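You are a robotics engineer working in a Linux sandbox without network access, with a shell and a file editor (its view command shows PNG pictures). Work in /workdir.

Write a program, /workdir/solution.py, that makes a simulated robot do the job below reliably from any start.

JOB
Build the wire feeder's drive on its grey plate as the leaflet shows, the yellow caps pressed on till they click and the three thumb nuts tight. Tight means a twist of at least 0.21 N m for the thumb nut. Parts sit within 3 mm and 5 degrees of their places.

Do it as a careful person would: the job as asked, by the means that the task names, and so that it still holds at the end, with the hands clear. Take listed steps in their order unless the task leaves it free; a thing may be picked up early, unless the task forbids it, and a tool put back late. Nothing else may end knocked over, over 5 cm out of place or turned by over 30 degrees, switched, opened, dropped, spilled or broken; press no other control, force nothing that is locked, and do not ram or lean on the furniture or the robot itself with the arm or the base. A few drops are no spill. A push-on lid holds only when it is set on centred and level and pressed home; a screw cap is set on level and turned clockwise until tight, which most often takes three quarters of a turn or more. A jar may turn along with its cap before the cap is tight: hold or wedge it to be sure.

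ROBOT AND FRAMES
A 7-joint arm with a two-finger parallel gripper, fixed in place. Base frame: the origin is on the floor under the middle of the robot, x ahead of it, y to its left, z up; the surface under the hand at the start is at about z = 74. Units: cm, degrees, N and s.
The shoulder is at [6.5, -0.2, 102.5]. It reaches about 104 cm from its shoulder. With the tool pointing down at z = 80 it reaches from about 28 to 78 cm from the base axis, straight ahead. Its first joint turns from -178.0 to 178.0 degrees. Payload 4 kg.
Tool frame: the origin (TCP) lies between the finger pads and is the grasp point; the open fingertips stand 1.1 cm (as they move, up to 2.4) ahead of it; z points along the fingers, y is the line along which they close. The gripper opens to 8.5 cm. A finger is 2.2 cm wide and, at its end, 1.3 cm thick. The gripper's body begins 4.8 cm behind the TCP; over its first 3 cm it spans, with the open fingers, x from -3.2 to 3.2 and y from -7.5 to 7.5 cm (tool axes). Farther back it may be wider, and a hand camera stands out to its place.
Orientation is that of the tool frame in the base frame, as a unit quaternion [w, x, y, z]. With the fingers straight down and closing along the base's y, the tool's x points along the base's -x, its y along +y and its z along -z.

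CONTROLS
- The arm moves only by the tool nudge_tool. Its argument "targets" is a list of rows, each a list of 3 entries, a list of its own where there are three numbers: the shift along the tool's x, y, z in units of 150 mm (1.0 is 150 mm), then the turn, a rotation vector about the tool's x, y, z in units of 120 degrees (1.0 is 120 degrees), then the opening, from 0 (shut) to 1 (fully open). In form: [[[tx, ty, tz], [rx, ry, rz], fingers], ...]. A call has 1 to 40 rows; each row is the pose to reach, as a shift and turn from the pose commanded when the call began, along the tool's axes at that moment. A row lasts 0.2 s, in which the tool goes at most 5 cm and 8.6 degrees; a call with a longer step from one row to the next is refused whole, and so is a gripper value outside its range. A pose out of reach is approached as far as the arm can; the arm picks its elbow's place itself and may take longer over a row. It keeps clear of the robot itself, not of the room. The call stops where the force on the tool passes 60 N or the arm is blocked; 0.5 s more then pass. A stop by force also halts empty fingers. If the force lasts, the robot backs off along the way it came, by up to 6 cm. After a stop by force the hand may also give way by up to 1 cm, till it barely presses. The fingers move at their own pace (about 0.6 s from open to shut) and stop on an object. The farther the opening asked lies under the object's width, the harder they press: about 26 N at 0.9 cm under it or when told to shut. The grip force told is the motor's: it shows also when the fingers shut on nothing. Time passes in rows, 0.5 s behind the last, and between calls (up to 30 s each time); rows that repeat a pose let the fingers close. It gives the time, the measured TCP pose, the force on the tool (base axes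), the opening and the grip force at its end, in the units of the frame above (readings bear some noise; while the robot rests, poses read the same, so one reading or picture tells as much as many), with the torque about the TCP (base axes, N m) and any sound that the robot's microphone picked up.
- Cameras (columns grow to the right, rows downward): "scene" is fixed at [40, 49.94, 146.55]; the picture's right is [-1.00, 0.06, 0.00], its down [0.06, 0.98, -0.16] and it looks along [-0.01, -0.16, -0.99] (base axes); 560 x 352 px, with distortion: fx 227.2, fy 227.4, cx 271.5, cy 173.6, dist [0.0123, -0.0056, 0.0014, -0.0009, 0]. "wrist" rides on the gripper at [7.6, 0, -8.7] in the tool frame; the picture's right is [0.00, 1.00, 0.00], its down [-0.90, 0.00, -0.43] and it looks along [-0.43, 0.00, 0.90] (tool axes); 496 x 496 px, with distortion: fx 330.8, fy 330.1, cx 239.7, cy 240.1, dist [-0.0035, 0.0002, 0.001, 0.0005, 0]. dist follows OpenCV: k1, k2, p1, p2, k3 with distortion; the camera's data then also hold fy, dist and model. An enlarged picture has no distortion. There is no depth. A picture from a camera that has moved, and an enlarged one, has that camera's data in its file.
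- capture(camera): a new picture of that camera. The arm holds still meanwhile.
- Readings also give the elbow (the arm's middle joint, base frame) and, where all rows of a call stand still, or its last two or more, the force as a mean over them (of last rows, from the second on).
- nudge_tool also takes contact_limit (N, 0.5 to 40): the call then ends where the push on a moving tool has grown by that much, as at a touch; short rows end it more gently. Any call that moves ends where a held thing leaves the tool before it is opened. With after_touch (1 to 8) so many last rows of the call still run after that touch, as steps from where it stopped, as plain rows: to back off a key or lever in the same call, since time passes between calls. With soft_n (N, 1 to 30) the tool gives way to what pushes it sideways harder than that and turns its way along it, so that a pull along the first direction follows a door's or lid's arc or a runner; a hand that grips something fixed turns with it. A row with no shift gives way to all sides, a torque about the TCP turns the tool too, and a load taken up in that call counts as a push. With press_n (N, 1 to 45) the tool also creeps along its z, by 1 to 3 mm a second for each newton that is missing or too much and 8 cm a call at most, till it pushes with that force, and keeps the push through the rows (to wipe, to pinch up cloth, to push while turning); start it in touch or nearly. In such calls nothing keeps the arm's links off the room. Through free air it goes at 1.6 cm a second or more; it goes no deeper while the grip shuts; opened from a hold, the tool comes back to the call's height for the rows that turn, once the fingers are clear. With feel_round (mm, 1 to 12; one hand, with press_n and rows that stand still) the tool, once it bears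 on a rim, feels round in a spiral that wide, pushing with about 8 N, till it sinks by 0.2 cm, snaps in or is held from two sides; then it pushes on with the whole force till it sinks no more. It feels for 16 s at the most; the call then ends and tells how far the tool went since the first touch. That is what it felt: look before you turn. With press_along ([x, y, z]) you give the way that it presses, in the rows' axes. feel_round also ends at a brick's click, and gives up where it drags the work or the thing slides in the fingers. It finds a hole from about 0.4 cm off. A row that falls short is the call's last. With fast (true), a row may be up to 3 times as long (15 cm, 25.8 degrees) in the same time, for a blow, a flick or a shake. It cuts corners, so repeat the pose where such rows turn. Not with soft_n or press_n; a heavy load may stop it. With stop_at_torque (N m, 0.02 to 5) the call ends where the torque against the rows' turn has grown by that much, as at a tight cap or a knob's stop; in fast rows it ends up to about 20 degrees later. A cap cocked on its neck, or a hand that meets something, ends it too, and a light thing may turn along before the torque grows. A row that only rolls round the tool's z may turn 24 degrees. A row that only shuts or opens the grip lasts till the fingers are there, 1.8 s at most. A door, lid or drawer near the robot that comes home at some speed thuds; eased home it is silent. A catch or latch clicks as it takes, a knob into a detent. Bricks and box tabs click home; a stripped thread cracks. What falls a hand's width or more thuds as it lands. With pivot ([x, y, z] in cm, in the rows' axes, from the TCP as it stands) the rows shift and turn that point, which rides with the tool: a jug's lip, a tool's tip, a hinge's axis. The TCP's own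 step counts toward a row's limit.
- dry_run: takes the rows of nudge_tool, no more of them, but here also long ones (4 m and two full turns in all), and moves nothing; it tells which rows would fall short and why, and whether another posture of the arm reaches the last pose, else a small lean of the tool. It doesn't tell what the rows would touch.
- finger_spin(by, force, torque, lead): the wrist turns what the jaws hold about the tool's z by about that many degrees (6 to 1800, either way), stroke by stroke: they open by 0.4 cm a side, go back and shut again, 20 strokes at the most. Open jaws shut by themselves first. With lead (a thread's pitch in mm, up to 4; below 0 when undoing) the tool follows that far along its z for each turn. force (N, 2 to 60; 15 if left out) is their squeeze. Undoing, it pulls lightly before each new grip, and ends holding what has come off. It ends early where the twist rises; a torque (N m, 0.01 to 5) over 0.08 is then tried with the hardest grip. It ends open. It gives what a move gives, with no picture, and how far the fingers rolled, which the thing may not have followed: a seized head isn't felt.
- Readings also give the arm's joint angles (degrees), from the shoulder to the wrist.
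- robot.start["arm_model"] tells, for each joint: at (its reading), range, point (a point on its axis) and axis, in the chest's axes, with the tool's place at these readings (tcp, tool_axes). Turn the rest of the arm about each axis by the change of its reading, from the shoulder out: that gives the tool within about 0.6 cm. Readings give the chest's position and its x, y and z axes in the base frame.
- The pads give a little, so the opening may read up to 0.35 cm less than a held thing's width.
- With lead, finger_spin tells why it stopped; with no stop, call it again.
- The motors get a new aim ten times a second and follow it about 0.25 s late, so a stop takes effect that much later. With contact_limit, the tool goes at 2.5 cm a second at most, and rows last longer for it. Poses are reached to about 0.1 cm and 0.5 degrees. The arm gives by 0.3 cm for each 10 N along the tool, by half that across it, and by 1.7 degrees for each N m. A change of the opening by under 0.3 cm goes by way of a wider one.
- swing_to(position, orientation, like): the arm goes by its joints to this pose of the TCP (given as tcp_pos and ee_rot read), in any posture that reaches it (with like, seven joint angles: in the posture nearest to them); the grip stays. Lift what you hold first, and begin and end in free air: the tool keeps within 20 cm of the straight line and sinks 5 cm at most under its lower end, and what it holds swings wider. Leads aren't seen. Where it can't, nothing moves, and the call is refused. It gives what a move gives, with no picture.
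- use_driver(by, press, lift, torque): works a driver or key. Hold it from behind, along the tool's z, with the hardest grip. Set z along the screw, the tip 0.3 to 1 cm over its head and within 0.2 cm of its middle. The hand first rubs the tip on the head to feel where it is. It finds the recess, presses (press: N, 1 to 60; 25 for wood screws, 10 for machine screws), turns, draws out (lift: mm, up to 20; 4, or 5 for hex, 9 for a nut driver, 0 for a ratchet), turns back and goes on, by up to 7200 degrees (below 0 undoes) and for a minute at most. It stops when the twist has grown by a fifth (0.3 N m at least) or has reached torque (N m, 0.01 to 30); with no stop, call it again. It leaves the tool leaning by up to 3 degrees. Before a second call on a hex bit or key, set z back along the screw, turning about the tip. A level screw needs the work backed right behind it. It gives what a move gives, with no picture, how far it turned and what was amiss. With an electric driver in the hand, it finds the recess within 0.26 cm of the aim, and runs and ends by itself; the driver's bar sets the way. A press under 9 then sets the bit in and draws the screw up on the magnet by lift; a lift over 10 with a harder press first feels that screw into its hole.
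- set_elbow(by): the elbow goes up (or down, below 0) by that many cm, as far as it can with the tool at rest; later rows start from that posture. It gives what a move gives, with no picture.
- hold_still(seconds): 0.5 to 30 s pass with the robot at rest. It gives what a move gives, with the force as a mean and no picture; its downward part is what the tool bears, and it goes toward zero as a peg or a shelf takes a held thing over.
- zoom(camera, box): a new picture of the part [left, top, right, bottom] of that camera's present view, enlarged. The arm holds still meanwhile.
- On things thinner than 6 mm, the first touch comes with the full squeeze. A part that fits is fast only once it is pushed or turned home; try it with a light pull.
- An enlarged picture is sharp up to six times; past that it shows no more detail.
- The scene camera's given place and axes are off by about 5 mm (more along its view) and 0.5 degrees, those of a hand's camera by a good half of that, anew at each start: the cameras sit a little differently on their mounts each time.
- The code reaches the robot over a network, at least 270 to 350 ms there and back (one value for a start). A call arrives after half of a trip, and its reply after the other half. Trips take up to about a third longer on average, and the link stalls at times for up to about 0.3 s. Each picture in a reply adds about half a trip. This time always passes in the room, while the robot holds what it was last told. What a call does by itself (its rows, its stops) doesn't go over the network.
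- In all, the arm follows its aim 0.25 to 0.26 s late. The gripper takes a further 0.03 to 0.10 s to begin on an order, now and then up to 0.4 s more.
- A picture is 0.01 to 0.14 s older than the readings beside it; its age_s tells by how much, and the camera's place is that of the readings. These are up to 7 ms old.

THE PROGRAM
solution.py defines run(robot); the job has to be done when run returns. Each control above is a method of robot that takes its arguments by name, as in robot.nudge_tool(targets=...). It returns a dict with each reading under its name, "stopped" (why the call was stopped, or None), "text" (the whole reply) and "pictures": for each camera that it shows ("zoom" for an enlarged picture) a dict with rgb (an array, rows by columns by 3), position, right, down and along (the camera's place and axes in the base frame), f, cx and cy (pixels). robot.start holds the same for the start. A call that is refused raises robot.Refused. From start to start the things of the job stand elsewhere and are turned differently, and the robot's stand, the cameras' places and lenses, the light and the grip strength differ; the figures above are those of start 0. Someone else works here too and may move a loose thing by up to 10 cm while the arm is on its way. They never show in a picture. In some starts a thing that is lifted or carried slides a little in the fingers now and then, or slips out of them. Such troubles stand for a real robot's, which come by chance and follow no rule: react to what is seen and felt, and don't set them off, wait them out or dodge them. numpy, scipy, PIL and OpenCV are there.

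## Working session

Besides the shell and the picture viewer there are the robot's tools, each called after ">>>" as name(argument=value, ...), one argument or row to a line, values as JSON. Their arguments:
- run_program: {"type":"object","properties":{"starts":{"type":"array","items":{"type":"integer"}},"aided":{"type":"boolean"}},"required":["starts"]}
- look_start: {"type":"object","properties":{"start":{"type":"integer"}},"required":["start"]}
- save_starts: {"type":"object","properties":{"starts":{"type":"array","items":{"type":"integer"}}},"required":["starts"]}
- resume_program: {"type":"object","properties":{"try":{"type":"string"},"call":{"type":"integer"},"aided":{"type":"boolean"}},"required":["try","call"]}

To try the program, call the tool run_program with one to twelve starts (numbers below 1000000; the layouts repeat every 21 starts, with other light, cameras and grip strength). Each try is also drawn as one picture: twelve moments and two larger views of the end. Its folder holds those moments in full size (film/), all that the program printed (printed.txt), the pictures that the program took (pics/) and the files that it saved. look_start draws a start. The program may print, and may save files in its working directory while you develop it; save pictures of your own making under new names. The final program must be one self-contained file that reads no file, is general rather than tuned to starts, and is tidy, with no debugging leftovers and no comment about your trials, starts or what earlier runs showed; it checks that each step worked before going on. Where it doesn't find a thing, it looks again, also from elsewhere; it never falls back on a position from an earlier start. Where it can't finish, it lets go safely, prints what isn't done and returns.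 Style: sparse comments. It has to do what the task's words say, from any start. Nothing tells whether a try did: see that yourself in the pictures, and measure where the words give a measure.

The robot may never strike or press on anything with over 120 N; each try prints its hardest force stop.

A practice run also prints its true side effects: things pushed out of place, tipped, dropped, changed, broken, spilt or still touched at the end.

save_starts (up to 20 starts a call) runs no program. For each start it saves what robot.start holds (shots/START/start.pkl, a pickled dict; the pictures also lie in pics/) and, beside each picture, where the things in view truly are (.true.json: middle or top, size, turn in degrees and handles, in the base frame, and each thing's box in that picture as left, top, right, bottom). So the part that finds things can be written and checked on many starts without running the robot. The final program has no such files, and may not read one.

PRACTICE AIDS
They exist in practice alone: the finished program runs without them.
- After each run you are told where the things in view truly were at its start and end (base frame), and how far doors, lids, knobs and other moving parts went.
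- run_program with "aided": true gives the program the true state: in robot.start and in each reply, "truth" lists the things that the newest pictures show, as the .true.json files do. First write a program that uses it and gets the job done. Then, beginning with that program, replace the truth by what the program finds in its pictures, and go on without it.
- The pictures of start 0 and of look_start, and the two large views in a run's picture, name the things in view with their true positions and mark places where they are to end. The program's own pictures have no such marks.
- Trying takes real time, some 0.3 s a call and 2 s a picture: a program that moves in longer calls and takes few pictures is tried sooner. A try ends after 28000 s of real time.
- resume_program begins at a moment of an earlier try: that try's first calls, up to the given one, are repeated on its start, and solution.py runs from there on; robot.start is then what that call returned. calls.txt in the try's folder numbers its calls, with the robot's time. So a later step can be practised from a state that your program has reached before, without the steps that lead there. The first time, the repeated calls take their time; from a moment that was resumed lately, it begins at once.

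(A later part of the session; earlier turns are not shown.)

```bash
cd /workdir; sed -n 400,900p solution.py
```

```text
    @property
    def tolerance(self):
        return 0.17 + 0.35 * abs(self.tone[0]), 0.17 + 0.4 * abs(self.tone[1])

    @cached_property
    def sides(self):
        """The directions that may point up when it lies or leans anyhow, as far as they look different."""
        found = []
        for up in [*self.shape.rests, *directions(90)]:
            twins = [apply(flat(0, 0, 0, yaw), up) for yaw in np.arange(0, 360, self.period or 5)]
            if (up[2] > -0.1 or not self.reversible) and all(between(twin, other) > 14 for twin in twins for other in found):
                found.append(up)
        return found


@dataclass(eq=False)
class Thing:
    kind: Kind
    T: np.ndarray

    @property
    def middle(self):
        return apply(self.T, self.kind.shape.middle)

    @property
    def up(self):
        return tuple(self.T[2, :3].round(2))

    @property
    def tilt(self):
        return between(self.T[:3, 2], Z)

    @property
    def bottom(self):
        return apply(self.T, self.kind.shape.corners)[:, 2].min()

    @property
    def standing(self):
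        """Upright on the table, as the parts are laid out."""
        return self.tilt < 0.3 and self.bottom < TABLE_HEIGHT + 2

    @property
    def body(self):
        return self.kind.shape, self.T

    @property
    def overturned(self):
        return Thing(self.kind, self.T @ pose(2 * self.kind.shape.middle[2] * Z, (0, 180, 0)))


@dataclass(eq=False)
class Step:
    kind: Kind
    place: np.ndarray   # in the plate's frame
    depth: float        # how far it goes down its pin or pocket


def from_above(width, tips, headings=range(0, 360, 15), x=0.0, aside=0.0):
    """Grasps with the finger tips at that height on the part."""
    return [Grasp(width, flat(x, 0, tips + finger_tip(width)) @ tool_axes(yaw) @ pose((aside, 0, 0))) for yaw in headings]


def disc_pinches(diameter, low, high, height):
    return [Pinch(diameter, 0, 0, (low, high)), Pinch(height, (-0.7, 0.7), (-0.7, 0.7), height / 2)]


def guide_kind(name, tone, period, left, right):
    pinches = [Pinch(1.56, (-0.8, 0.8), 0, (0.1, 3.9)), Pinch(right - left, (left + right) / 2, (-0.25, 0.25), (2.75, 3.25)),
               Pinch(3.98, (-0.8, 0.8), (-0.7, 0.7), 2.0)]
    return Kind(f"{name} guide", guide_shape(name), tone, period, from_above(1.56, 2.5, (0, 180)), pinches)


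def arm_kind(colour, tone, side):
    pinches = [Pinch(2.0, (side * 3.4, side * 6.5), 0, (0, 1.8)), Pinch(2.0, (-1.1, 1.1), 0, (0, 1.8)),
               Pinch(2.2, side * 2.2, (-4.7, -1.1), (0, 1.8)), Pinch(1.0, side * 2.2, -4.3, (2.0, 4.1)),
               Pinch(1.8, (side * -1.1, side * 6.5), (-1, 1), 0.9), Pinch(1.8, (side * 1.1, side * 3.3), (-3.4, -1), 0.9)]
    return Kind(f"{colour} arm", arm_shape(side), tone, 360, from_above(2.0, 0.35, (0, 180), side * 4.8), pinches)


TABLE_HEIGHT, PLATE_HEIGHT = 74.0, 7.0
OPEN_EDGES, WALLS = (-63.0, -16.5), (62.5, 56.0)    # the bench's bounds in x and y of the plate's frame
STEEL, BRASS = (-0.19, 0.27, 0.0), (0.06, -0.59, -0.2)
LEAFLET = Shape().solid([(x, y, z) for x in (-21.2, 21.2) for y, z in ((0, 0), (0, 0.4), (15.2, 26.8), (16.5, 26.8), (19.3, 0))])
PLATE, WRIST, TABLE = plate_shape(), wrist_shape(), Shape().box(-200, 200, -200, 200, -9, 0, edges=False)
KINDS = {kind.name: kind for kind in (
    Kind("gear", gear_shape(2.45, 1.3, 1.2, 1.98, 0.53), STEEL, 0, from_above(4.7, 0.3),
         disc_pinches(4.7, 0, 1.3, 1.98) + [Pinch(2.4, 0, 0, (1.3, 2.0))]),
    Kind("pinion", gear_shape(1.83, 1.25, 1.0, 2.48, 0.43), BRASS, 0, from_above(2.0, 1.5),
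         disc_pinches(3.55, 0, 1.25, 2.48) + [Pinch(2.0, 0, 0, (1.25, 2.48))]),
    guide_kind("inlet", (-0.13, 0.2, 0.4), 360, -2.4, 2.6),
    guide_kind("centre", (-0.83, -0.16, -0.3), 180, -2.6, 2.6),
    guide_kind("outlet", BRASS, 360, -2.6, 2.75),
    Kind("drive roll", roll_shape(1.98), (-0.05, -0.41, 0.0), 0, from_above(4.0, 0.6), disc_pinches(4.0, 0.1, 1.9, 2.0), True),
    arm_kind("red", (0.82, 0.19, -0.7), -1),
    arm_kind("blue", (-0.49, 0.8, -0.4), 1),
    Kind("bridge", bridge_shape(), STEEL, 180, from_above(2.0, 0.25, (0, 180)),
         [Pinch(2.0, (-3, 3), 0, (0, 1)), Pinch(6.0, 0, (-1, 1), (0, 1)), Pinch(1.0, (-3, 3), (-1, 1), 0.5)], True),
    Kind("pressure roll", roll_shape(1.78).ring(Z, 1.79), (-0.23, 0.36, -1.2), 0, from_above(3.55, 0.9, aside=0.4),
         disc_pinches(3.55, 0.1, 1.9, 2.0), True),
    Kind("cap", cap_shape(), (0.05, -0.95, 0.2), 0, from_above(1.9, 0.35), disc_pinches(1.9, 0, 1.35, 1.6)),
    Kind("lever", lever_shape(), (-0.19, 0.28, -0.45), 360,
         [grasp for tips in (0.9, 1.3) for side in (-1, 1)
          for grasp in from_above(1.8, tips, side * np.array([70, 80, 100, 110]), aside=0.4 * side)],
         [Pinch(2.2, 0, (6.2, 8.5), 1.1), Pinch(0.7, 0, (1.0, 4.7), 1.1), Pinch(1.8, 0, 0, (0, 2.1))], True, (0, -0.5, 1)),
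    Kind("nut", nut_shape(), (-0.2, 0.31, -0.9), 0, from_above(2.9, 0.7), disc_pinches(2.9, 0.3, 1.95, 2.15)),
)}

STEPS = [Step(KINDS[name], flat(x, y, z), depth) for name, x, y, z, depth in (
    ("gear", -4, -2.05, 0, 5.3), ("gear", 4, -2.05, 0, 5.3), ("pinion", 0, -3.55, 0, 2.45),
    ("inlet guide", -8.3, 0, 0, 1.0), ("centre guide", 0, 0, 0, 1.0), ("outlet guide", 8.3, 0, 0, 1.0),
    ("drive roll", -4, -2.05, 2, 3.3), ("drive roll", 4, -2.05, 2, 3.3),
    ("red arm", -1.8, 6.2, 0, 2.55), ("blue arm", 1.8, 6.2, 0, 2.55), ("bridge", 0, 6.2, 1.8, 2.4),
    ("pressure roll", -4, 1.9, 2, 3.0), ("pressure roll", 4, 1.9, 2, 3.0),
    ("cap", -4, 1.9, 4, 1.0), ("cap", 4, 1.9, 4, 1.0),
    ("lever", -8.8, 2.8, 0, 2.4), ("lever", 8.8, 2.8, 0, 2.4),
    ("nut", -4, -2.05, 4, 1.3), ("nut", 4, -2.05, 4, 1.3), ("nut", 0, 6.2, 2.8, 1.4),
)]


# ---------------------------------------------------------------- pictures

def given_pose(data):
    return frame(data["position"], np.stack([data["right"], data["down"], data["along"]], 1))


def grown(mask, by):
    size = 2 * abs(round(by)) + 1
    kernel = cv2.getStructuringElement(cv2.MORPH_ELLIPSE, (size, size))
    return (cv2.dilate if by > 0 else cv2.erode)(mask.astype(np.uint8), kernel) > 0


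class Picture:
    def __init__(self, data, camera, tool=None, opening=None):
        self.rgb, self.camera, self.tool, self.opening = data["rgb"], camera, tool, opening
        self.K = np.array([[data["f"], 0, data["cx"]], [0, data["f"], data["cy"]], [0, 0, 1]])
        self.others = []    # (shape, pose) of what may hide a part, besides the hand
        self.smooth = cv2.GaussianBlur(np.sqrt(self.rgb.astype(np.float32) / 255), (0, 0), 0.9)

    @property
    def eye(self):
        return self.camera[:3, 3]

    @property
    def hand(self):
        return hand_shape(round(self.opening, 1)), self.tool

    @property
    def covers(self):
        return [self.hand] + self.others

    @cached_property
    def tones(self):
        log = np.log(cv2.GaussianBlur(self.rgb.astype(np.float32), (0, 0), 0.9) + 4)
        return np.dstack([log[..., 0] - log[..., 1], log[..., 2] - log[..., 1], log[..., 1]])

    def density(self, point):
        """Pixels to the cm at that point."""
        return self.K[0, 0] / max(1.0, (point - self.eye) @ self.camera[:3, 2])

    def project(self, points):
        p = apply(inv(self.camera), points) @ self.K.T
        return p[..., :2] / np.maximum(p[..., 2:], 1e-3)

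    def inside(self, uv, border=4):
        return ((uv > border) & (uv < np.array(self.rgb.shape[1::-1]) - 1 - border)).all(-1)

    def locate(self, uv, z):
        """Where the rays through these pixels meet the level z."""
        rays = np.c_[uv, np.ones(len(uv))] @ (self.camera[:3, :3] @ inv(self.K)).T
        return self.eye + rays * ((z - self.eye[2]) / np.minimum(rays[:, 2:], -1e-3))

    def homography(self, T):
        """Takes the x-y plane of T to pixels."""
        return self.K @ (inv(self.camera) @ T)[:3, [0, 1, 3]]

    def from_above(self, image, T, half, density):
        """The image redrawn on the x-y plane of T, 2 * half wide, with density pixels to the cm."""
        grid = np.array([[1 / density, 0, -half], [0, 1 / density, -half], [0, 0, 1]])
        size = (round(2 * half * density) + 1,) * 2
        return cv2.warpPerspective(image, self.homography(T) @ grid, size, flags=cv2.INTER_LINEAR | cv2.WARP_INVERSE_MAP)

    def silhouette(self, shape, T, grow=0, scale=1.0):
        """The pixels that the shape covers, grown by so many pixels."""
        mask = np.zeros(np.round(np.array(self.rgb.shape[:2]) * scale).astype(int), np.uint8)
        local, near = inv(self.camera) @ T, 2.5
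        for solid in shape.solids:
            p = apply(local, solid)
            ahead, behind = p[p[:, 2] > near][:, None], p[p[:, 2] <= near]
            cuts = ahead + (behind - ahead) * (ahead[..., 2:] - near) / (ahead - behind)[..., 2:]
            p = np.vstack([ahead[:, 0], cuts.reshape(-1, 3)]) @ self.K.T
            if len(p):
                uv = (p[:, :2] / p[:, 2:] + 0.5) * scale - 0.5
                cv2.fillConvexPoly(mask, cv2.convexHull(np.round(uv * 8).astype(np.int32)), 1, shift=3)
        return grown(mask, grow)

    def covered(self, grow):
        return grown(np.any([self.silhouette(*cover) for cover in self.covers], axis=0), grow)

    def nearest_edges(self, uv, normals, spread):
        """How far along each normal the likeliest edge lies, and how clear it is (0 to 1)."""
        reach = int(2.5 * spread + 2)
        steps = np.arange(-reach, reach + 0.1, 0.5)
        profile = 0
        for aside in (-1.5, 0, 1.5):
            at = uv[:, None] + normals[:, None] * steps[:, None] + aside * normals[:, None, ::-1] * (-1, 1)
            at = at.astype(np.float32)
            profile += cv2.remap(self.smooth, at[..., 0], at[..., 1], cv2.INTER_CUBIC, None, cv2.BORDER_REPLICATE) / 3
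        slope = np.linalg.norm(profile[:, 2:] - profile[:, :-2], axis=2)
        before, here, after = slope[:, :-2], slope[:, 1:-1], slope[:, 2:]
        merit = np.sqrt(here) * np.exp(-0.5 * (steps[2:-2] / spread) ** 2) * (here >= before) * (here > after)
        best = np.arange(len(uv)), merit.argmax(1)
        found = merit[best] > 0
        bend = np.minimum(before[best] - 2 * here[best] + after[best], -1e-9)
        offset = steps[2:-2][best[1]] + 0.25 * (before[best] - after[best]) / bend
        return offset * found, np.clip((here[best] - 0.007) / 0.025, 0, 1) * found


def edge_terms(picture, shape, T, spread):
    """Pixel offsets of the shape's edges, their weights, and their slopes for a shift and turn in its own frame."""
    points, tangents = shape.edges(apply(inv(T), picture.eye))
    seen = picture.inside(picture.project(apply(T, points)))
    for cover, place in picture.covers:
        seen &= ~cover.hides(apply(inv(place) @ T, points), apply(inv(place), picture.eye), 0.08)
    points, tangents = points[seen], tangents[seen]
    if len(points) < 5:
        return np.zeros(0), np.zeros(0), np.zeros((0, 6))
    local = inv(picture.camera) @ T
    p, uv = apply(local, points), picture.project(apply(T, points))
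    along = picture.project(apply(T, points + 0.01 * tangents)) - uv
    usable = np.linalg.norm(along, axis=1) > 0.003 * picture.K[0, 0] / p[:, 2]
    normals = unit(along)[:, ::-1] * (-1, 1)
    offsets, weights = picture.nearest_edges(uv, normals, spread)
    slope = np.c_[normals, -(normals * p[:, :2]).sum(1) / p[:, 2]] * picture.K[0, 0] / p[:, 2:] @ local[:3, :3]
    return offsets[usable], weights[usable], np.c_[slope, np.radians(np.cross(points, slope))][usable]


def robust_step(offsets, weights, slopes, spread, stiffness, drift):
    step = np.zeros(slopes.shape[1])
    scale = 0.5 * spread
    for _ in range(4):
        w = weights / (scale ** 2 + (offsets - slopes @ step) ** 2)
        step = np.linalg.solve(slopes.T @ (slopes * w[:, None]) + stiffness, slopes.T @ (w * offsets) - stiffness @ drift)
    return step


def fit(pictures, shape, guess, doubt, reach=0.35, axes=None):
    """Moves the shape's edges onto those in the pictures; returns its pose and the share of edges that match.

    doubt is how far the guess may be off: three shifts and three turns, along axes (the base's if none).
    """
    R = guess[:3, :3] if axes is None else axes.T @ guess[:3, :3]
    mix = np.kron(np.eye(2), R) / np.array(doubt, float)[:, None]
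    T = guess
    for spread in np.geomspace(max(2.0, reach * pictures[0].density(guess[:3, 3])), 1.5, 10):
        offsets, weights, slopes = map(np.concatenate, zip(*(edge_terms(p, shape, T, spread) for p in pictures)))
        if len(offsets) < 10:
            return T, 0.0
        moved = inv(guess) @ T
        step = robust_step(offsets, weights, slopes, spread, mix.T @ mix, np.r_[moved[:3, 3], turn_of(moved)])
        T = T @ pose(step[:3], step[3:])
    return T, float(np.mean(weights * (np.abs(offsets - slopes @ step) < 1.5)))


def find_plate(picture, around, top):
    """Matches the plate's outline, pockets and labels; returns its rough pose and the match's score."""
    density, half = 3.0, 45.0
    x, y = np.meshgrid(np.arange(-42, 43) / density, np.arange(-27, 40) / density)
    on_plate = (np.abs(x) < 11.5) & (y > -6.5) & (y < 10.7)
    marks = 1.0 * ((np.abs(np.abs(x) - 9) < 2) & (np.abs(y + 5) < 0.7))
    marks -= 1.3 * ((np.abs(wrap(x, 8.3)) < 1) & (np.abs(y) < 1))
    marks = cv2.GaussianBlur(marks.astype(np.float32), (0, 0), 1.0)[9:-9, 9:-9]
    log = np.log(cv2.GaussianBlur(picture.rgb.astype(np.float32), (0, 0), 0.8) + 6)
    channels = np.dstack([log[..., 1], np.clip(log[..., 2] - log[..., 0], -0.5, 0.5), np.ones_like(log[..., 0])])
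    best = None, -1.0
    for yaw in range(0, 360, 2):
        T = flat(*around[:2], top, yaw)
        grey, blue, shown = cv2.split(picture.from_above(channels, T, half, density))
        outline = cv2.matchTemplate(blue, on_plate.astype(np.float32), cv2.TM_CCOEFF_NORMED)
        detail = cv2.matchTemplate(grey, marks, cv2.TM_CCOEFF_NORMED)[9:-9, 9:-9]
        whole = cv2.erode(shown, np.ones(x.shape), anchor=(0, 0))[:len(outline), :outline.shape[1]] > 0.99
        _, score, _, (u, v) = cv2.minMaxLoc((outline + detail) / 2 * whole)
        if score > best[1]:
            best = T @ pose(((u + 42) / density - half, (v + 27) / density - half, 0)), score
    return best


def fit_plate_and_mount(pictures, plate):
    """Fits the plate's pose and the hand camera's error on its mount together; also returns the match."""
    cameras = [p.camera for p in pictures]
    guess, error = plate, np.eye(4)
    stiffness = np.diag(1 / np.array([1, 1, 1, 0.01, 0.01, 2] + [0.4] * 6) ** 2)
    for spread in np.geomspace(9, 1.2, 14):
        terms = []
        for picture, camera in zip(pictures, cameras):
            picture.camera = camera @ error
            offsets, weights, slopes = edge_terms(picture, PLATE, plate, spread)
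            B = inv(plate) @ picture.camera
            R, lever = B[:3, :3], np.radians(np.cross(B[:3, 3], B[:3, :3].T).T)
            terms.append((offsets, weights, np.c_[slopes, -slopes @ np.block([[R, lever], [0 * R, R]])]))
        offsets, weights, slopes = map(np.concatenate, zip(*terms))
        moved = inv(guess) @ plate
        drift = np.r_[moved[:3, 3], turn_of(moved), error[:3, 3], turn_of(error)]
        step = robust_step(offsets, weights, slopes, spread, stiffness, drift)
        plate, error = plate @ pose(step[:3], step[3:6]), error @ pose(step[6:9], step[9:])
    return plate, error, float(np.mean(weights * (np.abs(offsets - slopes @ step) < 1.5)))


def likeness(tones, tone, tolerance):
    return np.exp(-0.5 * np.minimum((((tones - np.float32(tone)) / np.float32(tolerance)) ** 2).sum(-1), 30))


def table_tones(picture, wood):
    """The picture's tones less those of the table, and how much each pixel looks like the table."""
    tones = picture.tones - np.float32([*wood, 0])
    wooden = likeness(tones[..., :2], 0, (0.09, 0.1))
    if (wooden > 0.7).any():
        tones[..., 2] -= np.median(tones[wooden > 0.7, 2])
    glare = (picture.rgb[..., 1] > 247) | (tones[..., 2] > 0.5)
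    return tones, wooden * np.clip(2.5 * (tones[..., 2] + 1.0), 0, 1) * ~glare


def find_leaflet(picture, plate, wood):
    """Matches the leaflet's front edge behind the plate; returns its pose and the match's score."""
    density, half = 2.0, 50.0
    x, y = np.meshgrid(np.arange(-50, 51) / density, np.arange(-8, 9) / density)
    pattern = np.float32(np.where(np.abs(x) < 21.2, np.sign(y), -1.0 * (y < 2)))
    tones, wooden = table_tones(picture, wood)
    evidence = likeness(tones, (-0.13, 0.17, 0.5), (0.1, 0.1, 0.7)) - wooden
    best = None, -1.0
    for yaw in range(-40, 41):
        T = plate @ flat(0, 30, -PLATE_HEIGHT, yaw)
        scores = cv2.matchTemplate(picture.from_above(evidence, T, half, density), pattern, cv2.TM_CCORR)
        _, score, _, (u, v) = cv2.minMaxLoc(scores / np.abs(pattern).sum())
        if score > best[1]:
            best = T @ pose(((u + 50) / density - half, (v + 8) / density - half, 0)), score
    return best


def blobs(mask, least):
    """The mask's connected patches of at least so many pixels, the largest first."""
    count, labels, stats, _ = cv2.connectedComponentsWithStats(mask.astype(np.uint8))
    areas = stats[:, cv2.CC_STAT_AREA]
    return [labels == k for k in sorted(range(1, count), key=lambda k: -areas[k]) if areas[k] >= least]


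def filled(mask, bridging):
    """The mask with its holes and its gaps of up to twice so many pixels closed."""
    mask = np.uint8(grown(mask, bridging))
    cv2.drawContours(mask, cv2.findContours(mask, cv2.RETR_EXTERNAL, cv2.CHAIN_APPROX_SIMPLE)[0], -1, 1, cv2.FILLED)
    return grown(mask, -bridging)


def table_mask(wooden):
    """The outline of the table top, with all that stands on it."""
    patches = blobs(grown(wooden > 0.6, -2), 1500)
    mask = np.zeros(wooden.shape, np.uint8)
    if patches:
        cv2.fillConvexPoly(mask, cv2.convexHull(cv2.findNonZero(np.any(patches, axis=0).astype(np.uint8))), 1)
    return mask > 0


def evidence_for(kind, tones, wooden):
    """From 1 where a pixel has the kind's colour to -1 where it shows the table."""
    return likeness(tones, kind.tone, (*kind.tolerance, 1.1)) * (1 - wooden) - wooden


def changes(before, now, plate):
    """The pixels that show a new colour or edge, in two pictures of the plate from much the same place."""
    warp, size = now.homography(plate) @ inv(before.homography(plate)), now.rgb.shape[1::-1]
    old, new, kernel = cv2.warpPerspective(before.tones, warp, size, borderMode=cv2.BORDER_REPLICATE), now.tones, np.ones((5, 5))
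    old += np.median((new - old)[now.silhouette(PLATE, plate)], axis=0)
    old_slope, new_slope = (np.hypot(*np.gradient(tones[..., 2])) for tones in (old, new))
    differs = (new > cv2.dilate(old, kernel) + 0.08) | (new < cv2.erode(old, kernel) - (0.08, 0.08, 0.5))
    return differs.any(-1) | (new_slope > 1.3 * cv2.dilate(old_slope, kernel) + 0.025)


def outline_guesses(picture, kind, sides, evidence, around):
    """For each side and turn of the kind, its best place near a point of the ground: (area explained, part)."""
    scale = min(1.0, 8 / picture.density(around))
    density = picture.density(around) * scale
    evidence = cv2.resize(evidence, None, fx=scale, fy=scale, interpolation=cv2.INTER_AREA)
    centre = picture.project(around + Z) * scale
    v, u = np.indices(evidence.shape)
    if evidence[np.hypot(u - centre[0], v - centre[1]) < 1.2 * density].max(initial=0) < 0.5:
        return
    reach = round((0.6 * kind.shape.radius + 1) * density)
    evidence = np.pad(evidence, reach)
    within = np.hypot(*(np.indices((2 * reach + 1,) * 2) - reach)) <= reach
    for up in sides:
        lying = kind.shape.lying(up)
        for yaw in np.arange(0, kind.period or 1 if abs(up[2]) > 0.99 else 360, 10 if up[2] > 0.99 else 15):
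            T = flat(*around, yaw) @ lying
            pattern = picture.silhouette(kind.shape, T, 0, scale)
            left, top, wide, high = cv2.boundingRect(pattern.astype(np.uint8))
            if wide:
                sums = cv2.matchTemplate(evidence[top:top + high + 2 * reach, left:left + wide + 2 * reach],
                                         np.float32(pattern[top:top + high, left:left + wide]), cv2.TM_CCORR)
                _, score, _, peak = cv2.minMaxLoc(sums * within)
                a, b = picture.locate((centre + [(0, 0), np.array(peak) - reach]) / scale, around[2] + 1)
                yield score, Thing(kind, shifted(T, b - a))


def alike(one, other, within=15):
    """Whether two parts are of one kind and turned much the same."""
    turn = inv(one.T) @ other.T
    return (one.kind is other.kind and between(turn[:3, 2], Z) < within
            and abs(wrap(heading(turn[:3, 0]), one.kind.period or 1)) < within)


def best_few(guesses, count):
    """The best of the (score, part) pairs that differ from each other."""
    guesses, found = sorted(guesses, key=lambda guess: -guess[0]), []
    for _, thing in takewhile(lambda guess: guess[0] > 0.7 * guesses[0][0] and len(found) < count, guesses):
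        if not any(alike(thing, other) for other in found):
            found.append(thing)
    return found


def refit(pictures, thing, tilt=3.0, height=0.1):
    """Corrects the pose of a loose part, whose tilt and height may be so far off; returns the match."""
    if thing.standing:
        doubt = (0.3, 0.3, 0.0003, 0.01, 0.01, 6 if thing.kind.period else 0.01)
    else:
        doubt = (0.4, 0.4, height, tilt, tilt, 8)
    thing.T, match = fit(pictures, thing.kind.shape, thing.T, doubt)
    return match


def shows_bore(picture, thing):
    """Whether the middle of a standing part's top is much darker than the rest of it."""
    top = thing.middle + (thing.middle[2] - thing.bottom) * Z
    u, v = picture.project([circle(top, 0.15), circle(top, 0.72)]).T.astype(np.float32)
    middle, rest = np.median(cv2.remap(picture.tones[..., 2], u, v, cv2.INTER_LINEAR, None, cv2.BORDER_REPLICATE), axis=0)
    return rest - middle > 0.45


def raised(thing, picture, by):
    """The part, moved up along the line of sight."""
    ray = picture.eye - thing.middle
    return Thing(thing.kind, shifted(thing.T, ray * by / ray[2]))


def merit_of(picture, thing, evidence, match):
    """How much of the picture a part explains."""
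    shape = thing.kind.shape
    area = evidence[picture.silhouette(*thing.body)].sum() / picture.density(thing.middle) ** 2
    length = len(shape.edges(apply(inv(thing.T), picture.eye))[0]) * shape.spacing
    return area * (1 + match) + 0.3 * length * (match - 0.5)


def identify(picture, around, wood, fallen, known):
    """The part that best explains what lies near a point of the table, or None. Fallen kinds may lie any way up."""
    tones, wooden = table_tones(picture, wood)
    free = table_mask(wooden) & ~picture.covered(2)
    for thing in known:
        free &= ~picture.silhouette(*thing.body, 2)
    evidence = {kind: evidence_for(kind, tones, wooden) * free for kind in KINDS.values()}
    guesses = best_few([guess for kind in evidence for guess in outline_guesses(picture, kind, [Z], evidence[kind], around)], 6)
    for kind in fallen:
        guesses += best_few(outline_guesses(picture, kind, kind.sides[1:], evidence[kind], around), 30)
    best = 0.0, None
    for thing in guesses:
        if not thing.standing:
            refit([picture], thing, tilt=15, height=0.5)
            if thing.tilt < 20:
                continue
            thing = raised(thing, picture, around[2] - thing.bottom)
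        match = refit([picture], thing)
        shown = picture.silhouette(*thing.body)
        rim = grown(shown, 0.3 * picture.density(around)) & ~shown & free
        merit = merit_of(picture, thing, evidence[thing.kind], match) * (1 if thing.standing else 0.9)
        if merit > best[0] and evidence[thing.kind][shown].mean() > 0.3:
            if match > (0.45 if wooden[rim].sum() > 0.45 * rim.sum() else 0.75):
                best = merit, thing
    return best[1]


def identify_on_plate(pictures, around, kind, changed, wood, likely):
    """A part that has fallen on the plate where the first picture has changed, or None. The likely poses are tried too."""
    top = pictures[0]
    like = likeness(table_tones(top, wood)[0], kind.tone, (*kind.tolerance, 0.6))
    evidence = np.float32(np.where(changed, 1.4 * like - 0.4, -0.6))
    guesses = best_few(outline_guesses(top, kind, kind.sides, evidence, around), 30)
    things = [raised(guess, top, lift) for guess in guesses for lift in (0, 1.5, 3, 4.5)] + [Thing(kind, T) for T in likely]

    def merit(thing):
        match = refit(pictures, thing, tilt=15, height=1.0)
        return match * merit_of(top, thing, evidence, match) * (match > 0.5)

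    best = max(sorted(things, key=merit)[-8:], key=merit, default=None)
    return best if best and merit(best) > 0 else None


# ---------------------------------------------------------------- kinematics

class Kinematics:
    def __init__(self, start):
        model = start["arm_model"]
        chest = frame(start["chest position"], np.array(start["chest axes"]).T)
        self.rest, self.range = np.array(model["at"]), np.array(model["range"])
```

```bash
cd /workdir; sed -n 900,1400p solution.py
```

```text
        self.rest, self.range = np.array(model["at"]), np.array(model["range"])
        self.points = apply(chest, model["point"])
        self.axes = unit(model["axis"]) @ chest[:3, :3].T
        self.tool = chest @ frame(model["tcp"], np.array(model["tool_axes"]).T)
        self.shoulder = np.array([*self.points[0, :2], self.points[1, 2]])
        self.wrist = apply(inv(self.tool), self.points[5])
        self.span = norm(self.points[3] - self.points[1]) + norm(self.points[5] - self.points[3])

    def forward(self, q):
        """The tool's pose, and the point and axis of each joint."""
        turns = Rotation.from_rotvec(self.axes * (q - self.rest)[:, None], degrees=True).as_matrix()
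        T, points, axes = np.eye(4), [], []
        for R, point, axis in zip(turns, self.points, self.axes):
            points.append(apply(T, point))
            axes.append(T[:3, :3] @ axis)
            T[:3, 3] += T[:3, :3] @ (point - R @ point)
            T[:3, :3] = T[:3, :3] @ R
        return T @ self.tool, np.array(points), np.array(axes)

    def bearing(self, point):
        return heading(point - self.shoulder)

    def to_polar(self, T):
        """Bearing, radius, height, tilt (two numbers) and twist, all as seen from the shoulder."""
        bearing = self.bearing(T[:3, 3])
        R = inv(flat(0, 0, 0, bearing)) @ T
        tilt = turn_between(-Z, R[:3, 2])
        twist = heading((inv(pose(turn=tilt)) @ R)[:3, 0])
        return np.array([bearing, norm((T[:3, 3] - self.shoulder)[:2]), T[2, 3], *tilt[:2], twist])

    def from_polar(self, polar):
        bearing, radius, z, *tilt, twist = polar
        return flat(*self.shoulder[:2], z, bearing) @ pose((radius, 0, 0), (*tilt, 0)) @ tool_axes(twist)

    def stretch(self, T):
        return norm(apply(T, self.wrist) - self.shoulder)

    def in_reach(self, T):
        return 27 < self.stretch(T) < self.span - 1.0

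    def pulled_in(self, T):
        """The pose, moved toward the shoulder as far as it takes to reach it."""
        while self.stretch(T) > self.span - 1.0 and norm((T[:3, 3] - self.shoulder)[:2]) > 25:
            T = shifted(T, 0.5 * unit((self.shoulder - T[:3, 3]) * (1, 1, 0)))
        return T

    def solve(self, T):
        """Joint angles for T with the elbow up, or None."""
        if not self.in_reach(T):
            return None
        bearing = self.bearing(apply(T, self.wrist))
        q = np.array([bearing, 40, 0, 70, 0, 70, wrap(heading(T[:3, 0]) - bearing)], float)
        free = [0, 1, 3, 4, 5, 6]
        for _ in range(40):
            now, points, axes = self.forward(q)
            error = np.r_[T[:3, 3] - now[:3, 3], 30 * np.radians(turn_of(T @ inv(now)))]
            if norm(error) < 0.01:
                fits = (q > self.range[:, 0] + 6).all() and (q < self.range[:, 1] - 6).all()
                return q if fits and abs(q[4]) < 110 else None
            J = np.c_[np.cross(axes, now[:3, 3] - points), 30 * axes][free].T
            step = np.degrees(np.linalg.solve(J.T @ J + 0.3 * np.eye(6), J.T @ error))
            q[free] += step * min(1.0, 20 / np.abs(step).max())
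        return None

    def easy(self, T):
        """Whether T is reached with the wrist well bent and not rolled near its end."""
        q = self.solve(T)
        return q is not None and q[5] > 15 and abs(q[6]) < 155


# ---------------------------------------------------------------- the arm

MOUNT = frame((7.63, 0, -8.66), np.array([[0, 1, 0], [-0.9027, 0, -0.4303], [-0.4303, 0, 0.9027]]).T)
FULL_OPENING = 8.5


class Setback(Exception):
    """A step didn't work out; it may be tried again."""


class Dropped(Setback):
    """The part is neither in the fingers nor in its place."""


def view_from(target, distance, yaw, lean):
    """The tool's pose at which the hand camera looks at target from that distance."""
    camera = tool_axes(yaw, lean) @ pose(turn=turn_of(MOUNT))
    return shifted(camera, target - distance * camera[:3, 2]) @ inv(MOUNT)


class Arm:
    def __init__(self, robot):
        self.robot, self.kin = robot, Kinematics(robot.start)
        self.lens = robot.start["pictures"]["wrist"]
        self.heard = set()
        self.read(robot.start)
        self.aim, self.opening = self.tool, FULL_OPENING
        self.held = None    # its pose is in the tool frame
        self.offsets, self.bias, self.mount_error = [], np.zeros(6), np.eye(4)

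    @property
    def turned_over(self):
        return self.joints[5] < 0 and abs(self.joints[4]) > 100

    def call(self, control, **arguments):
        try:
            return getattr(self.robot, control)(**arguments)
        except self.robot.Refused as refusal:
            raise Setback(f"{control} was refused ({refusal})") from refusal

    def read(self, reply):
        w, x, y, z = reply["ee_rot"]
        self.tool = frame(reply["tcp_pos"], Rotation.from_quat([x, y, z, w]).as_matrix())
        self.joints, self.width = np.array(reply["joint angles"]), reply["width"]
        self.heard.update(str(reply.get("heard", "")).replace(",", " ").split())
        return reply

    def settle(self, reply, goal):
        self.read(reply)
        arrived = not reply["stopped"] and norm((self.tool - goal)[:3, 3]) < 0.6
        self.aim = goal if arrived and norm(turn_of(inv(goal) @ self.tool)) < 2 else self.tool
        if self.held and (self.width < self.opening + 0.4 or "left the tool" in (reply["stopped"] or "")):
            name, self.held = self.held.kind.name, None
            raise Dropped(f"the {name} slipped out of the fingers")
        return reply

    def targets(self, rows):
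        """The (pose, opening) rows as the robot takes them; a turn runs on past half a turn without a jump."""
        found, last = [], np.zeros(3)
        for T, opening in rows:
            step = inv(self.aim) @ T
            turn = turn_of(step)
            last = min(turn, turn - 360 * unit(turn), key=lambda option: norm(option - last))
            found.append([(step[:3, 3] / 15).tolist(), (last / 120).tolist(), min(1.0, opening / FULL_OPENING)])
        return found

    def move(self, *goals, opening=None, pace=4.0, spin=8.2, rest=0, then=None, **options):
        """Straight lines through the goals, pace cm and spin degrees to a row; then is the opening to end with."""
        if opening is not None:
            self.opening = opening
        path = [self.aim]
        for goal in goals:
            at = path[-1]
            step = inv(at) @ goal
            n = max(1, math.ceil(norm(step[:3, 3]) / pace), math.ceil(norm(turn_of(step)) / spin))
            path += [blend(at, goal, k / n) for k in range(1, n + 1)]
        rows = [(T, self.opening) for T in path[1:] + path[-1:] * rest]
        if then is not None:
            rows, self.opening = rows + [(path[-1], then)], then
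        while True:
            piece = list(takewhile(lambda row: norm(turn_of(inv(self.aim) @ row[0])) < 170, rows[:40]))
            rows, end = rows[len(piece):], piece[-1][0]
            reply = self.settle(self.call("nudge_tool", targets=self.targets(piece), **options), end)
            if not rows or self.aim is not end:
                return reply

    def grip(self, opening):
        return self.move(self.aim, opening=max(0.0, opening), rest=1)

    def swing(self, goal):
        """Goes by the joints, into the posture with the elbow up."""
        x, y, z, w = Rotation.from_matrix(goal[:3, :3]).as_quat().tolist()
        self.settle(self.call("swing_to", position=goal[:3, 3].tolist(), orientation=[w, x, y, z],
                              like=self.kin.solve(goal).tolist()), goal)

    def can_follow(self, path):
        rows = [(T, self.opening) for T in path[::-math.ceil(len(path) / 40)][::-1]]
        return "fall short" not in self.call("dry_run", targets=self.targets(rows))["text"]

    def raise_elbow(self):
        if abs(self.joints[2]) > 25:
            self.settle(self.call("set_elbow", by=20), self.aim)

    def look(self, points=None):
        """An enlarged picture of the points, or of the whole view. Its camera data also refine the tool's pose."""
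        size = self.lens["rgb"].shape[0]
        low, side = np.zeros(2), size
        if points is not None:
            p = apply(inv(self.tool @ MOUNT @ self.mount_error), points)
            uv = p[:, :2] / np.maximum(p[:, 2:], 1) * self.lens["f"] + (self.lens["cx"], self.lens["cy"])
            uv = uv.clip(0, size)
            side = float(np.clip(np.ptp(uv, axis=0).max(), size / 6, size))
            low = ((uv.min(0) + uv.max(0) - side) / 2).clip(0, size - side)
        data = self.call("zoom", camera="wrist", box=[*low.tolist(), *(low + side).tolist()])["pictures"]["zoom"]
        given, read = given_pose(data), self.tool @ MOUNT
        self.offsets.append(np.r_[(given - read)[:3, 3], turn_of(given @ inv(read))])
        picture = Picture(data, given, opening=self.width)
        self.correct(picture, given)
        if self.bias.any():
            self.aim = blend(self.aim, picture.tool, 0.5)
        return picture

    def correct(self, picture, given):
        camera = frame(given[:3, 3] - self.bias[:3], inv(pose(turn=self.bias[3:]))[:3, :3] @ given[:3, :3])
        picture.camera, picture.tool = camera @ self.mount_error, camera @ inv(MOUNT)

    def calibrate(self, pictures, plate):
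        """Finds the camera data's offset from the readings, then the mount's error; returns the plate and match."""
        self.bias = np.mean(self.offsets, axis=0)
        for picture in pictures:
            self.correct(picture, picture.camera)
        plate, self.mount_error, match = fit_plate_and_mount(pictures, plate)
        return plate, match


# ---------------------------------------------------------------- what is where

class Cell:
    """The plate, the leaflet and the parts, and ways for the hand between them."""

    def __init__(self, arm):
        self.arm, self.kin = arm, arm.kin
        self.plate = self.leaflet = self.wood = None
        self.loose, self.fitted = [], []
        self.fallen = set()     # kinds of which one may have been tipped over
        self.reference = None   # the plate from above, as the last step left it

    @property
    def table(self):
        return TABLE_HEIGHT if self.plate is None else self.plate[2, 3] - PLATE_HEIGHT

    def on_table(self, x, y):
        return apply(self.plate, (x, y, -PLATE_HEIGHT))

    def below(self, point):
        return np.r_[point[:2], self.table]

    def inland(self, point):
        """How far a point lies from the bench's open edges."""
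        return (apply(inv(self.plate), point)[:2] - OPEN_EDGES).min()

    def off_walls(self, tool):
        corners = np.vstack([WRIST.corners, hand_shape(FULL_OPENING).corners])
        return self.plate is None or (apply(inv(self.plate) @ tool, corners)[:, :2] < WALLS).all()

    def free_at(self, tool):
        """Whether the open hand can stand there with room to spare."""
        return self.kin.easy(tool) and self.off_walls(tool) and self.clearance(tool, FULL_OPENING, self.fixtures()) > 2

    def fixtures(self):
        found = [(PLATE, self.plate), (LEAFLET, self.leaflet)] + [thing.body for thing in self.fitted]
        return [(shape, T) for shape, T in found if T is not None]

    def obstacles(self, without=None):
        return self.fixtures() + [thing.body for thing in self.loose if thing is not without]

    @staticmethod
    def gap(shape, T, obstacles):
        """The least distance between a shape and the obstacles; at most 3."""
        least, middle = 3.0, apply(T, shape.middle)
        for other, place in obstacles:
            if norm(apply(place, other.middle) - middle) < shape.radius + other.radius + least:
                least = min(least, other.distance(apply(inv(place) @ T, shape.skin)))
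        return least

    def clearance(self, tool, opening, obstacles, load=None):
        """The room left around the hand and what it carries; the wrist is held to a wider margin."""
        gaps = [self.gap(hand_shape(round(opening, 1)), tool, obstacles), self.gap(WRIST, tool, obstacles) - 0.5]
        return min(gaps + ([self.gap(load.kind.shape, tool @ load.T, obstacles)] if load else []))

    def way(self, start, end, bow):
        """Polar poses from start to end, bowed outward by so much and as low as clears everything; or None."""
        arm, change = self.arm, np.abs(end - start)
        count = math.ceil(max(change[0] / 3, change[1] / 3.5 + abs(bow), (change[3:].sum() + change[0]) / 7.5, 1))
        stops = np.linspace(start, end, count + 1)
        stops[:, 1] += bow * np.sin(np.linspace(0, np.pi, count + 1))
        if arm.held:
            stops[1:-1, 2] = min(start[2], end[2])
        obstacles = self.obstacles() + [(TABLE, pose(self.table * Z))]
        for stop in stops:
            while True:
                T = self.kin.pulled_in(self.kin.from_polar(stop))
                if self.kin.in_reach(T) and self.clearance(T, arm.opening, obstacles, arm.held) > 1.8:
                    break
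                stop[2] += 1.5
                if stop[2] > self.table + 50:
                    return None
        if not all(self.off_walls(self.kin.pulled_in(self.kin.from_polar(stop))) for stop in stops[2:-2]):
            return None
        apart = np.abs(np.subtract.outer(np.arange(count + 1), np.arange(count + 1)))
        stops[:, 2] = (stops[:, 2] - 5 * np.maximum(0, apart - 1)).max(1)
        return stops

    def exposure(self, stops):
        """What a slip along this way would cost: the height of the fall, and more near the table's edge."""
        return sum(stop[2] - self.table + 3 * max(0, 10 - self.inland(self.kin.from_polar(stop)[:3, 3])) for stop in stops)

    def route(self, goal):
        """Round the shoulder to the goal, or None. A part is carried low, and beside things rather than over them."""
        start, end = (self.kin.to_polar(T) for T in (self.arm.aim, goal))
        roll = self.arm.joints[4] + self.arm.joints[6]
        start[5] = roll + wrap(start[5] - roll)
        ways = (stops for stops in (self.way(start, end, bow) for bow in (0, 6, -6, -14)) if stops is not None)
        if self.arm.held:
            ways = sorted(ways, key=self.exposure)
        for stops in ways:
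            for lift in (0, 8, 18):
                path = [self.kin.pulled_in(shifted(self.kin.from_polar(stop), lift * Z)) for stop in stops] + [goal]
                if self.arm.can_follow(path):
                    return path[:1] * 2 + path[1:-1] + path[-2:]
        return None

    def right_wrist(self):
        """Turns the wrist back, high over the plate, if it has come out of a lean the wrong way round."""
        arm, middle = self.arm, self.plate[:3, 3]
        own, *_, twist = self.kin.to_polar(arm.aim)
        high = [self.kin.from_polar([bearing, 46, self.table + 36, 0, 0, twist]) for bearing in (own, self.kin.bearing(middle))]
        arm.move(shifted(arm.aim, 8 * Z), *high)
        with suppress(Setback):
            arm.swing(self.viewpoint(middle, 44))

    def travel(self, goal):
        if self.arm.turned_over and self.plate is not None and not self.arm.held:
            self.right_wrist()
        path = self.route(goal)
        if path is None:
            raise Setback("there is no clear way for the hand")
        self.arm.move(*path, pace=2.5 if self.arm.held else 4.5)
        if norm((self.arm.aim - goal)[:3, 3]) > 0.01:
            raise Setback("the arm didn't get there")
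        self.arm.raise_elbow()

    def viewpoint(self, point, distance):
        """A reachable pose that shows the point in the upper half of the picture, as steeply as can be."""
        for lean in (*range(15, 65, 5), 10, 5, 0):
            T = view_from(point, distance, self.kin.bearing(point), lean) @ pose((-4, 0, 0))
            if self.free_at(T):
                return T
        raise Setback("the place can't be looked at")

    def look(self, points=None):
        picture, held = self.arm.look(points), self.arm.held
        picture.others = self.fixtures() + ([(held.kind.shape, picture.tool @ held.T)] if held else [])
        return picture

    def locate_plate(self, scene):
        """Finds the plate, first where the scene camera shows it, else by looking round with the hand's."""
        top = TABLE_HEIGHT + PLATE_HEIGHT
        guess, _ = find_plate(scene, scene.locate([scene.K[:2, 2]], top)[0], top)
        around = [apply(flat(*self.kin.shoulder[:2], top, bearing), (45, 0, 0)) for bearing in (0, 35, 70, -35)]
        for point in [apply(guess, (0, 2, 0))] + around:
            T = view_from(point, 46, self.kin.bearing(point), 27)
            if not self.kin.easy(T):
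                continue
            try:
                self.arm.swing(T)
            except Setback:
                self.travel(T)
            picture = self.arm.look()
            plate, score = find_plate(picture, point, top)
            plate, match = fit([picture], PLATE, plate, (1, 1, 0.5, 0.01, 0.01, 3), 0.5)
            if score > 0.5 and match > 0.6:
                self.plate = plate
                return picture
        raise Setback("the plate wasn't found")

    def set_up(self, scene):
        """Finds the plate, the table's colour and the leaflet, and calibrates the hand camera on the plate."""
        overview = self.locate_plate(scene)
        uv = overview.project([self.on_table(x, y) for x in range(-36, 37, 2) for y in range(-12, 22, 2) if abs(x) > 15])
        u, v = uv[overview.inside(uv)].astype(int).T
        self.wood = np.median(overview.tones[v, u, :2][~overview.covered(0)[v, u]], axis=0)
        self.locate_leaflet(overview)
        pictures, ahead = [overview], heading(self.plate[:3, 1])
        corners = apply(self.plate, [(x, y, 0) for x in (-11.5, 11.5) for y in (-6.5, 8)])
        for x, yaw, lean in ((0, 0, 45), (-9, 0, 0), (0, 80, 0), (9, 0, 0), (0, -80, 0)):
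            T = view_from(apply(self.plate, (x, 1, 0)), 25, ahead + yaw, lean)
            if self.kin.easy(T):
                self.travel(T)
                pictures.append(self.arm.look(corners))
        self.plate, match = self.arm.calibrate(pictures, self.plate)
        if match < 0.65:
            raise Setback("the plate's pose isn't certain")
        self.locate_leaflet(overview)
        self.reference = self.view_plate()

    def locate_leaflet(self, picture):
        leaflet, score = find_leaflet(picture, self.plate, self.wood)
        self.leaflet = leaflet if score > 0.4 else None

    def view_plate(self):
        self.arm.opening = FULL_OPENING
        self.travel(self.viewpoint(apply(self.plate, (0, 2, 0)), 36))
        return self.look(apply(self.plate, [(x, y, 3) for x in (-12.5, 12.5) for y in (-7.5, 12)]))

    def add(self, thing):
        """Notes a loose part, in place of any that it overlaps."""
        self.loose = [other for other in self.loose if norm(other.middle - thing.middle) > 1.8
                      and self.gap(*thing.body, [other.body]) > -0.4] + [thing]

    def scan(self):
        """Takes a picture, forgets the parts that have left their places on the table and adds the new ones."""
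        picture = self.look()
        tones, wooden = table_tones(picture, self.wood)
        covered = picture.covered(4)
        for thing in list(self.loose):
            shown = picture.silhouette(*thing.body)
            if picture.inside(picture.project(thing.middle), 10) and (shown & ~covered).sum() > 0.5 * shown.sum():
                colour = evidence_for(thing.kind, tones, wooden)[shown & ~covered].mean()
                if colour < 0.1 and refit([picture], replace(thing)) < 0.6:
                    self.loose.remove(thing)
        cut = picture.silhouette(*picture.hand, 7) | ~np.pad(np.ones(np.array(covered.shape) - 6, bool), 3)
        if self.arm.held:
            cut |= picture.silhouette(*picture.others[-1], 7)
        pixels = picture.K[0, 0] / (picture.eye[2] - self.table)
        strange = grown(grown(wooden < 0.25, -1), 1) & table_mask(wooden) & ~covered
        for _ in range(2):
            known = list(self.loose)
            for thing in known:
                strange &= ~picture.silhouette(*thing.body, 0.5 * pixels)
            for blob in blobs(strange, 1.0 * pixels ** 2):
                _, depth, _, middle = cv2.minMaxLoc(cv2.distanceTransform(np.uint8(blob), cv2.DIST_L2, 3))
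                if not (blob & cut).any() and depth > 0.3 * pixels and blob.sum() < 120 * pixels ** 2:
                    if not self.examine(picture.locate([middle], self.table + 1)[0] - Z):
                        strange &= ~blob
        return picture

    def examine(self, point):
        picture = self.look(circle(point + Z, 8))
        known = [replace(thing) for thing in self.loose if norm(thing.middle - point) < 10]
        thing = identify(picture, point, self.wood, self.fallen, [thing for thing in known if refit([picture], thing) > 0.65])
        if thing and self.gap(*thing.body, self.fixtures()) > -2:
            self.add(thing)
            return thing
        return None

    def scan_plate(self, kind):
        """Looks for a part of that kind that has fallen on the plate; returns it or None."""
        pictures = [self.view_plate()]
        top = pictures[0]
        density = top.density(self.plate[:3, 3])
        changed = filled(changes(self.reference, top, self.plate) & ~top.silhouette(*top.hand, 8), 0.3 * density)
        on_plate = top.silhouette(PLATE, self.plate, -3)
        patches = blobs(grown(grown(changed, -0.2 * density), 0.2 * density), 1.5 * density ** 2)
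        patches = [patch for patch in patches if on_plate[patch].mean() > 0.3]
        if not patches:
            return None
        point = top.locate([np.argwhere(patches[0]).mean(0)[::-1]], self.plate[2, 3] + 1)[0] - Z
        for yaw in (-65, 65, 0):
            T = view_from(point + 2 * Z, 26, self.kin.bearing(point) + yaw, -10)
            if len(pictures) < 3 and self.free_at(T):
                self.travel(T)
                pictures.append(self.look(circle(point + 2 * Z, kind.shape.radius + 4)))
        places = [self.plate @ step.place for step in STEPS[len(self.fitted):] if step.kind is kind]
        return identify_on_plate(pictures, point, kind, changed & grown(patches[0], density), self.wood, places)

    def search(self, wanted, near=None, distance=44):
        """Looks over the table, starting near a point if given, until wanted() holds."""
        spots = [(-36, 14), (-36, -6), (0, -10), (0, 17), (36, -6), (36, 14), (20, 24), (-20, 24), (-48, 28), (48, 28),
                 (18, 2), (-18, 2), (-52, 0), (52, 0)]
        points = [self.on_table(*spot) for spot in spots]
        if near is not None:
            points = [near] + sorted(points, key=lambda point: norm(point - near))
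        for point in points:
            if wanted():
                break
            with suppress(Setback):
                self.travel(self.viewpoint(point, distance))
                self.scan()
        return wanted()


# ---------------------------------------------------------------- grasps

STAND_OFF = 9.0
RELEASE = 0.6


def pinch_grasps(kind, up, pinch, axis, approach):
    """(merit, grasp) for a few places of the pads that clear the table now, and nearly so when the part is set down."""
    shape, tip = kind.shape, finger_tip(pinch.width)
    R = np.c_[np.cross(axis, approach), axis, approach]
    patch, skin, centre = pinch.patch @ R, shape.skin @ R, shape.centre_of_mass @ R
    low, high, y = patch.min(0), patch.max(0), patch[0, 1]
    x, z = (m.ravel() for m in np.meshgrid(np.arange(low[0] - 0.6, high[0] + 0.7, 0.2), np.arange(low[2] + 0.4, high[2] + 1.3, 0.1)))

    def under_pads(points, margin):
        depth = z[:, None] - points[:, 2]
        return (np.abs(x[:, None] - points[:, 0]) < 1.1 + margin) & (depth > -margin) & (depth < 3.5 + 30 * max(0, margin))

    covered = pinch.size * under_pads(patch, -0.15).mean(1)
    blocked = under_pads(skin[np.abs(np.abs(skin[:, 1] - y) - pinch.width / 2 - 1.05) < 0.9], 0.15).any(1)
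    ups = np.vstack([up, shape.rests]) @ R
    floors = (shape.corners @ R @ ups.T).min(0)
    origins = np.c_[x, np.full_like(x, y), z - tip]
    lowest = np.minimum((hand_shape(round(pinch.width, 1)).corners @ ups.T).min(0) - 0.3 * np.abs(ups[:, 1]),
                        (WRIST.corners @ ups.T).min(0) - 1.0)
    leans = np.degrees(np.arccos(np.clip(-ups[:, 2], -1, 1)))
    drops = np.maximum(0, 0.2 + floors - lowest - origins @ ups.T)
    clear = (drops < 0.9) & (leans < 62) & (np.abs(ups[:, 1]) < 0.6)
    costs = 0.012 * leans + np.abs(ups[:, 1]) + 3 * drops
    merits = np.minimum(covered, 1.2) - 0.15 * np.hypot(x - centre[0], y - centre[1]) - 0.02 * (z - low[2]) - costs[:, 0]
    merits = np.where(clear[:, 1:] & (clear[:, 0] & (drops[:, 0] == 0) & ~blocked & (covered > 0.25))[:, None],
                      merits[:, None] + 10 * shape.rests @ kind.best_up - costs[:, 1:], -np.inf)
    for best in {np.argmax(merits + bias[:, None]) for bias in (0 * x, x, -x, -2 * z)}:
        n, rest = divmod(best, len(shape.rests))
        if merits[n, rest] > -np.inf:
            yield merits[n, rest], Grasp(pinch.width, frame(R @ origins[n], R), rest=shape.rests[rest])


@lru_cache(None)
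```

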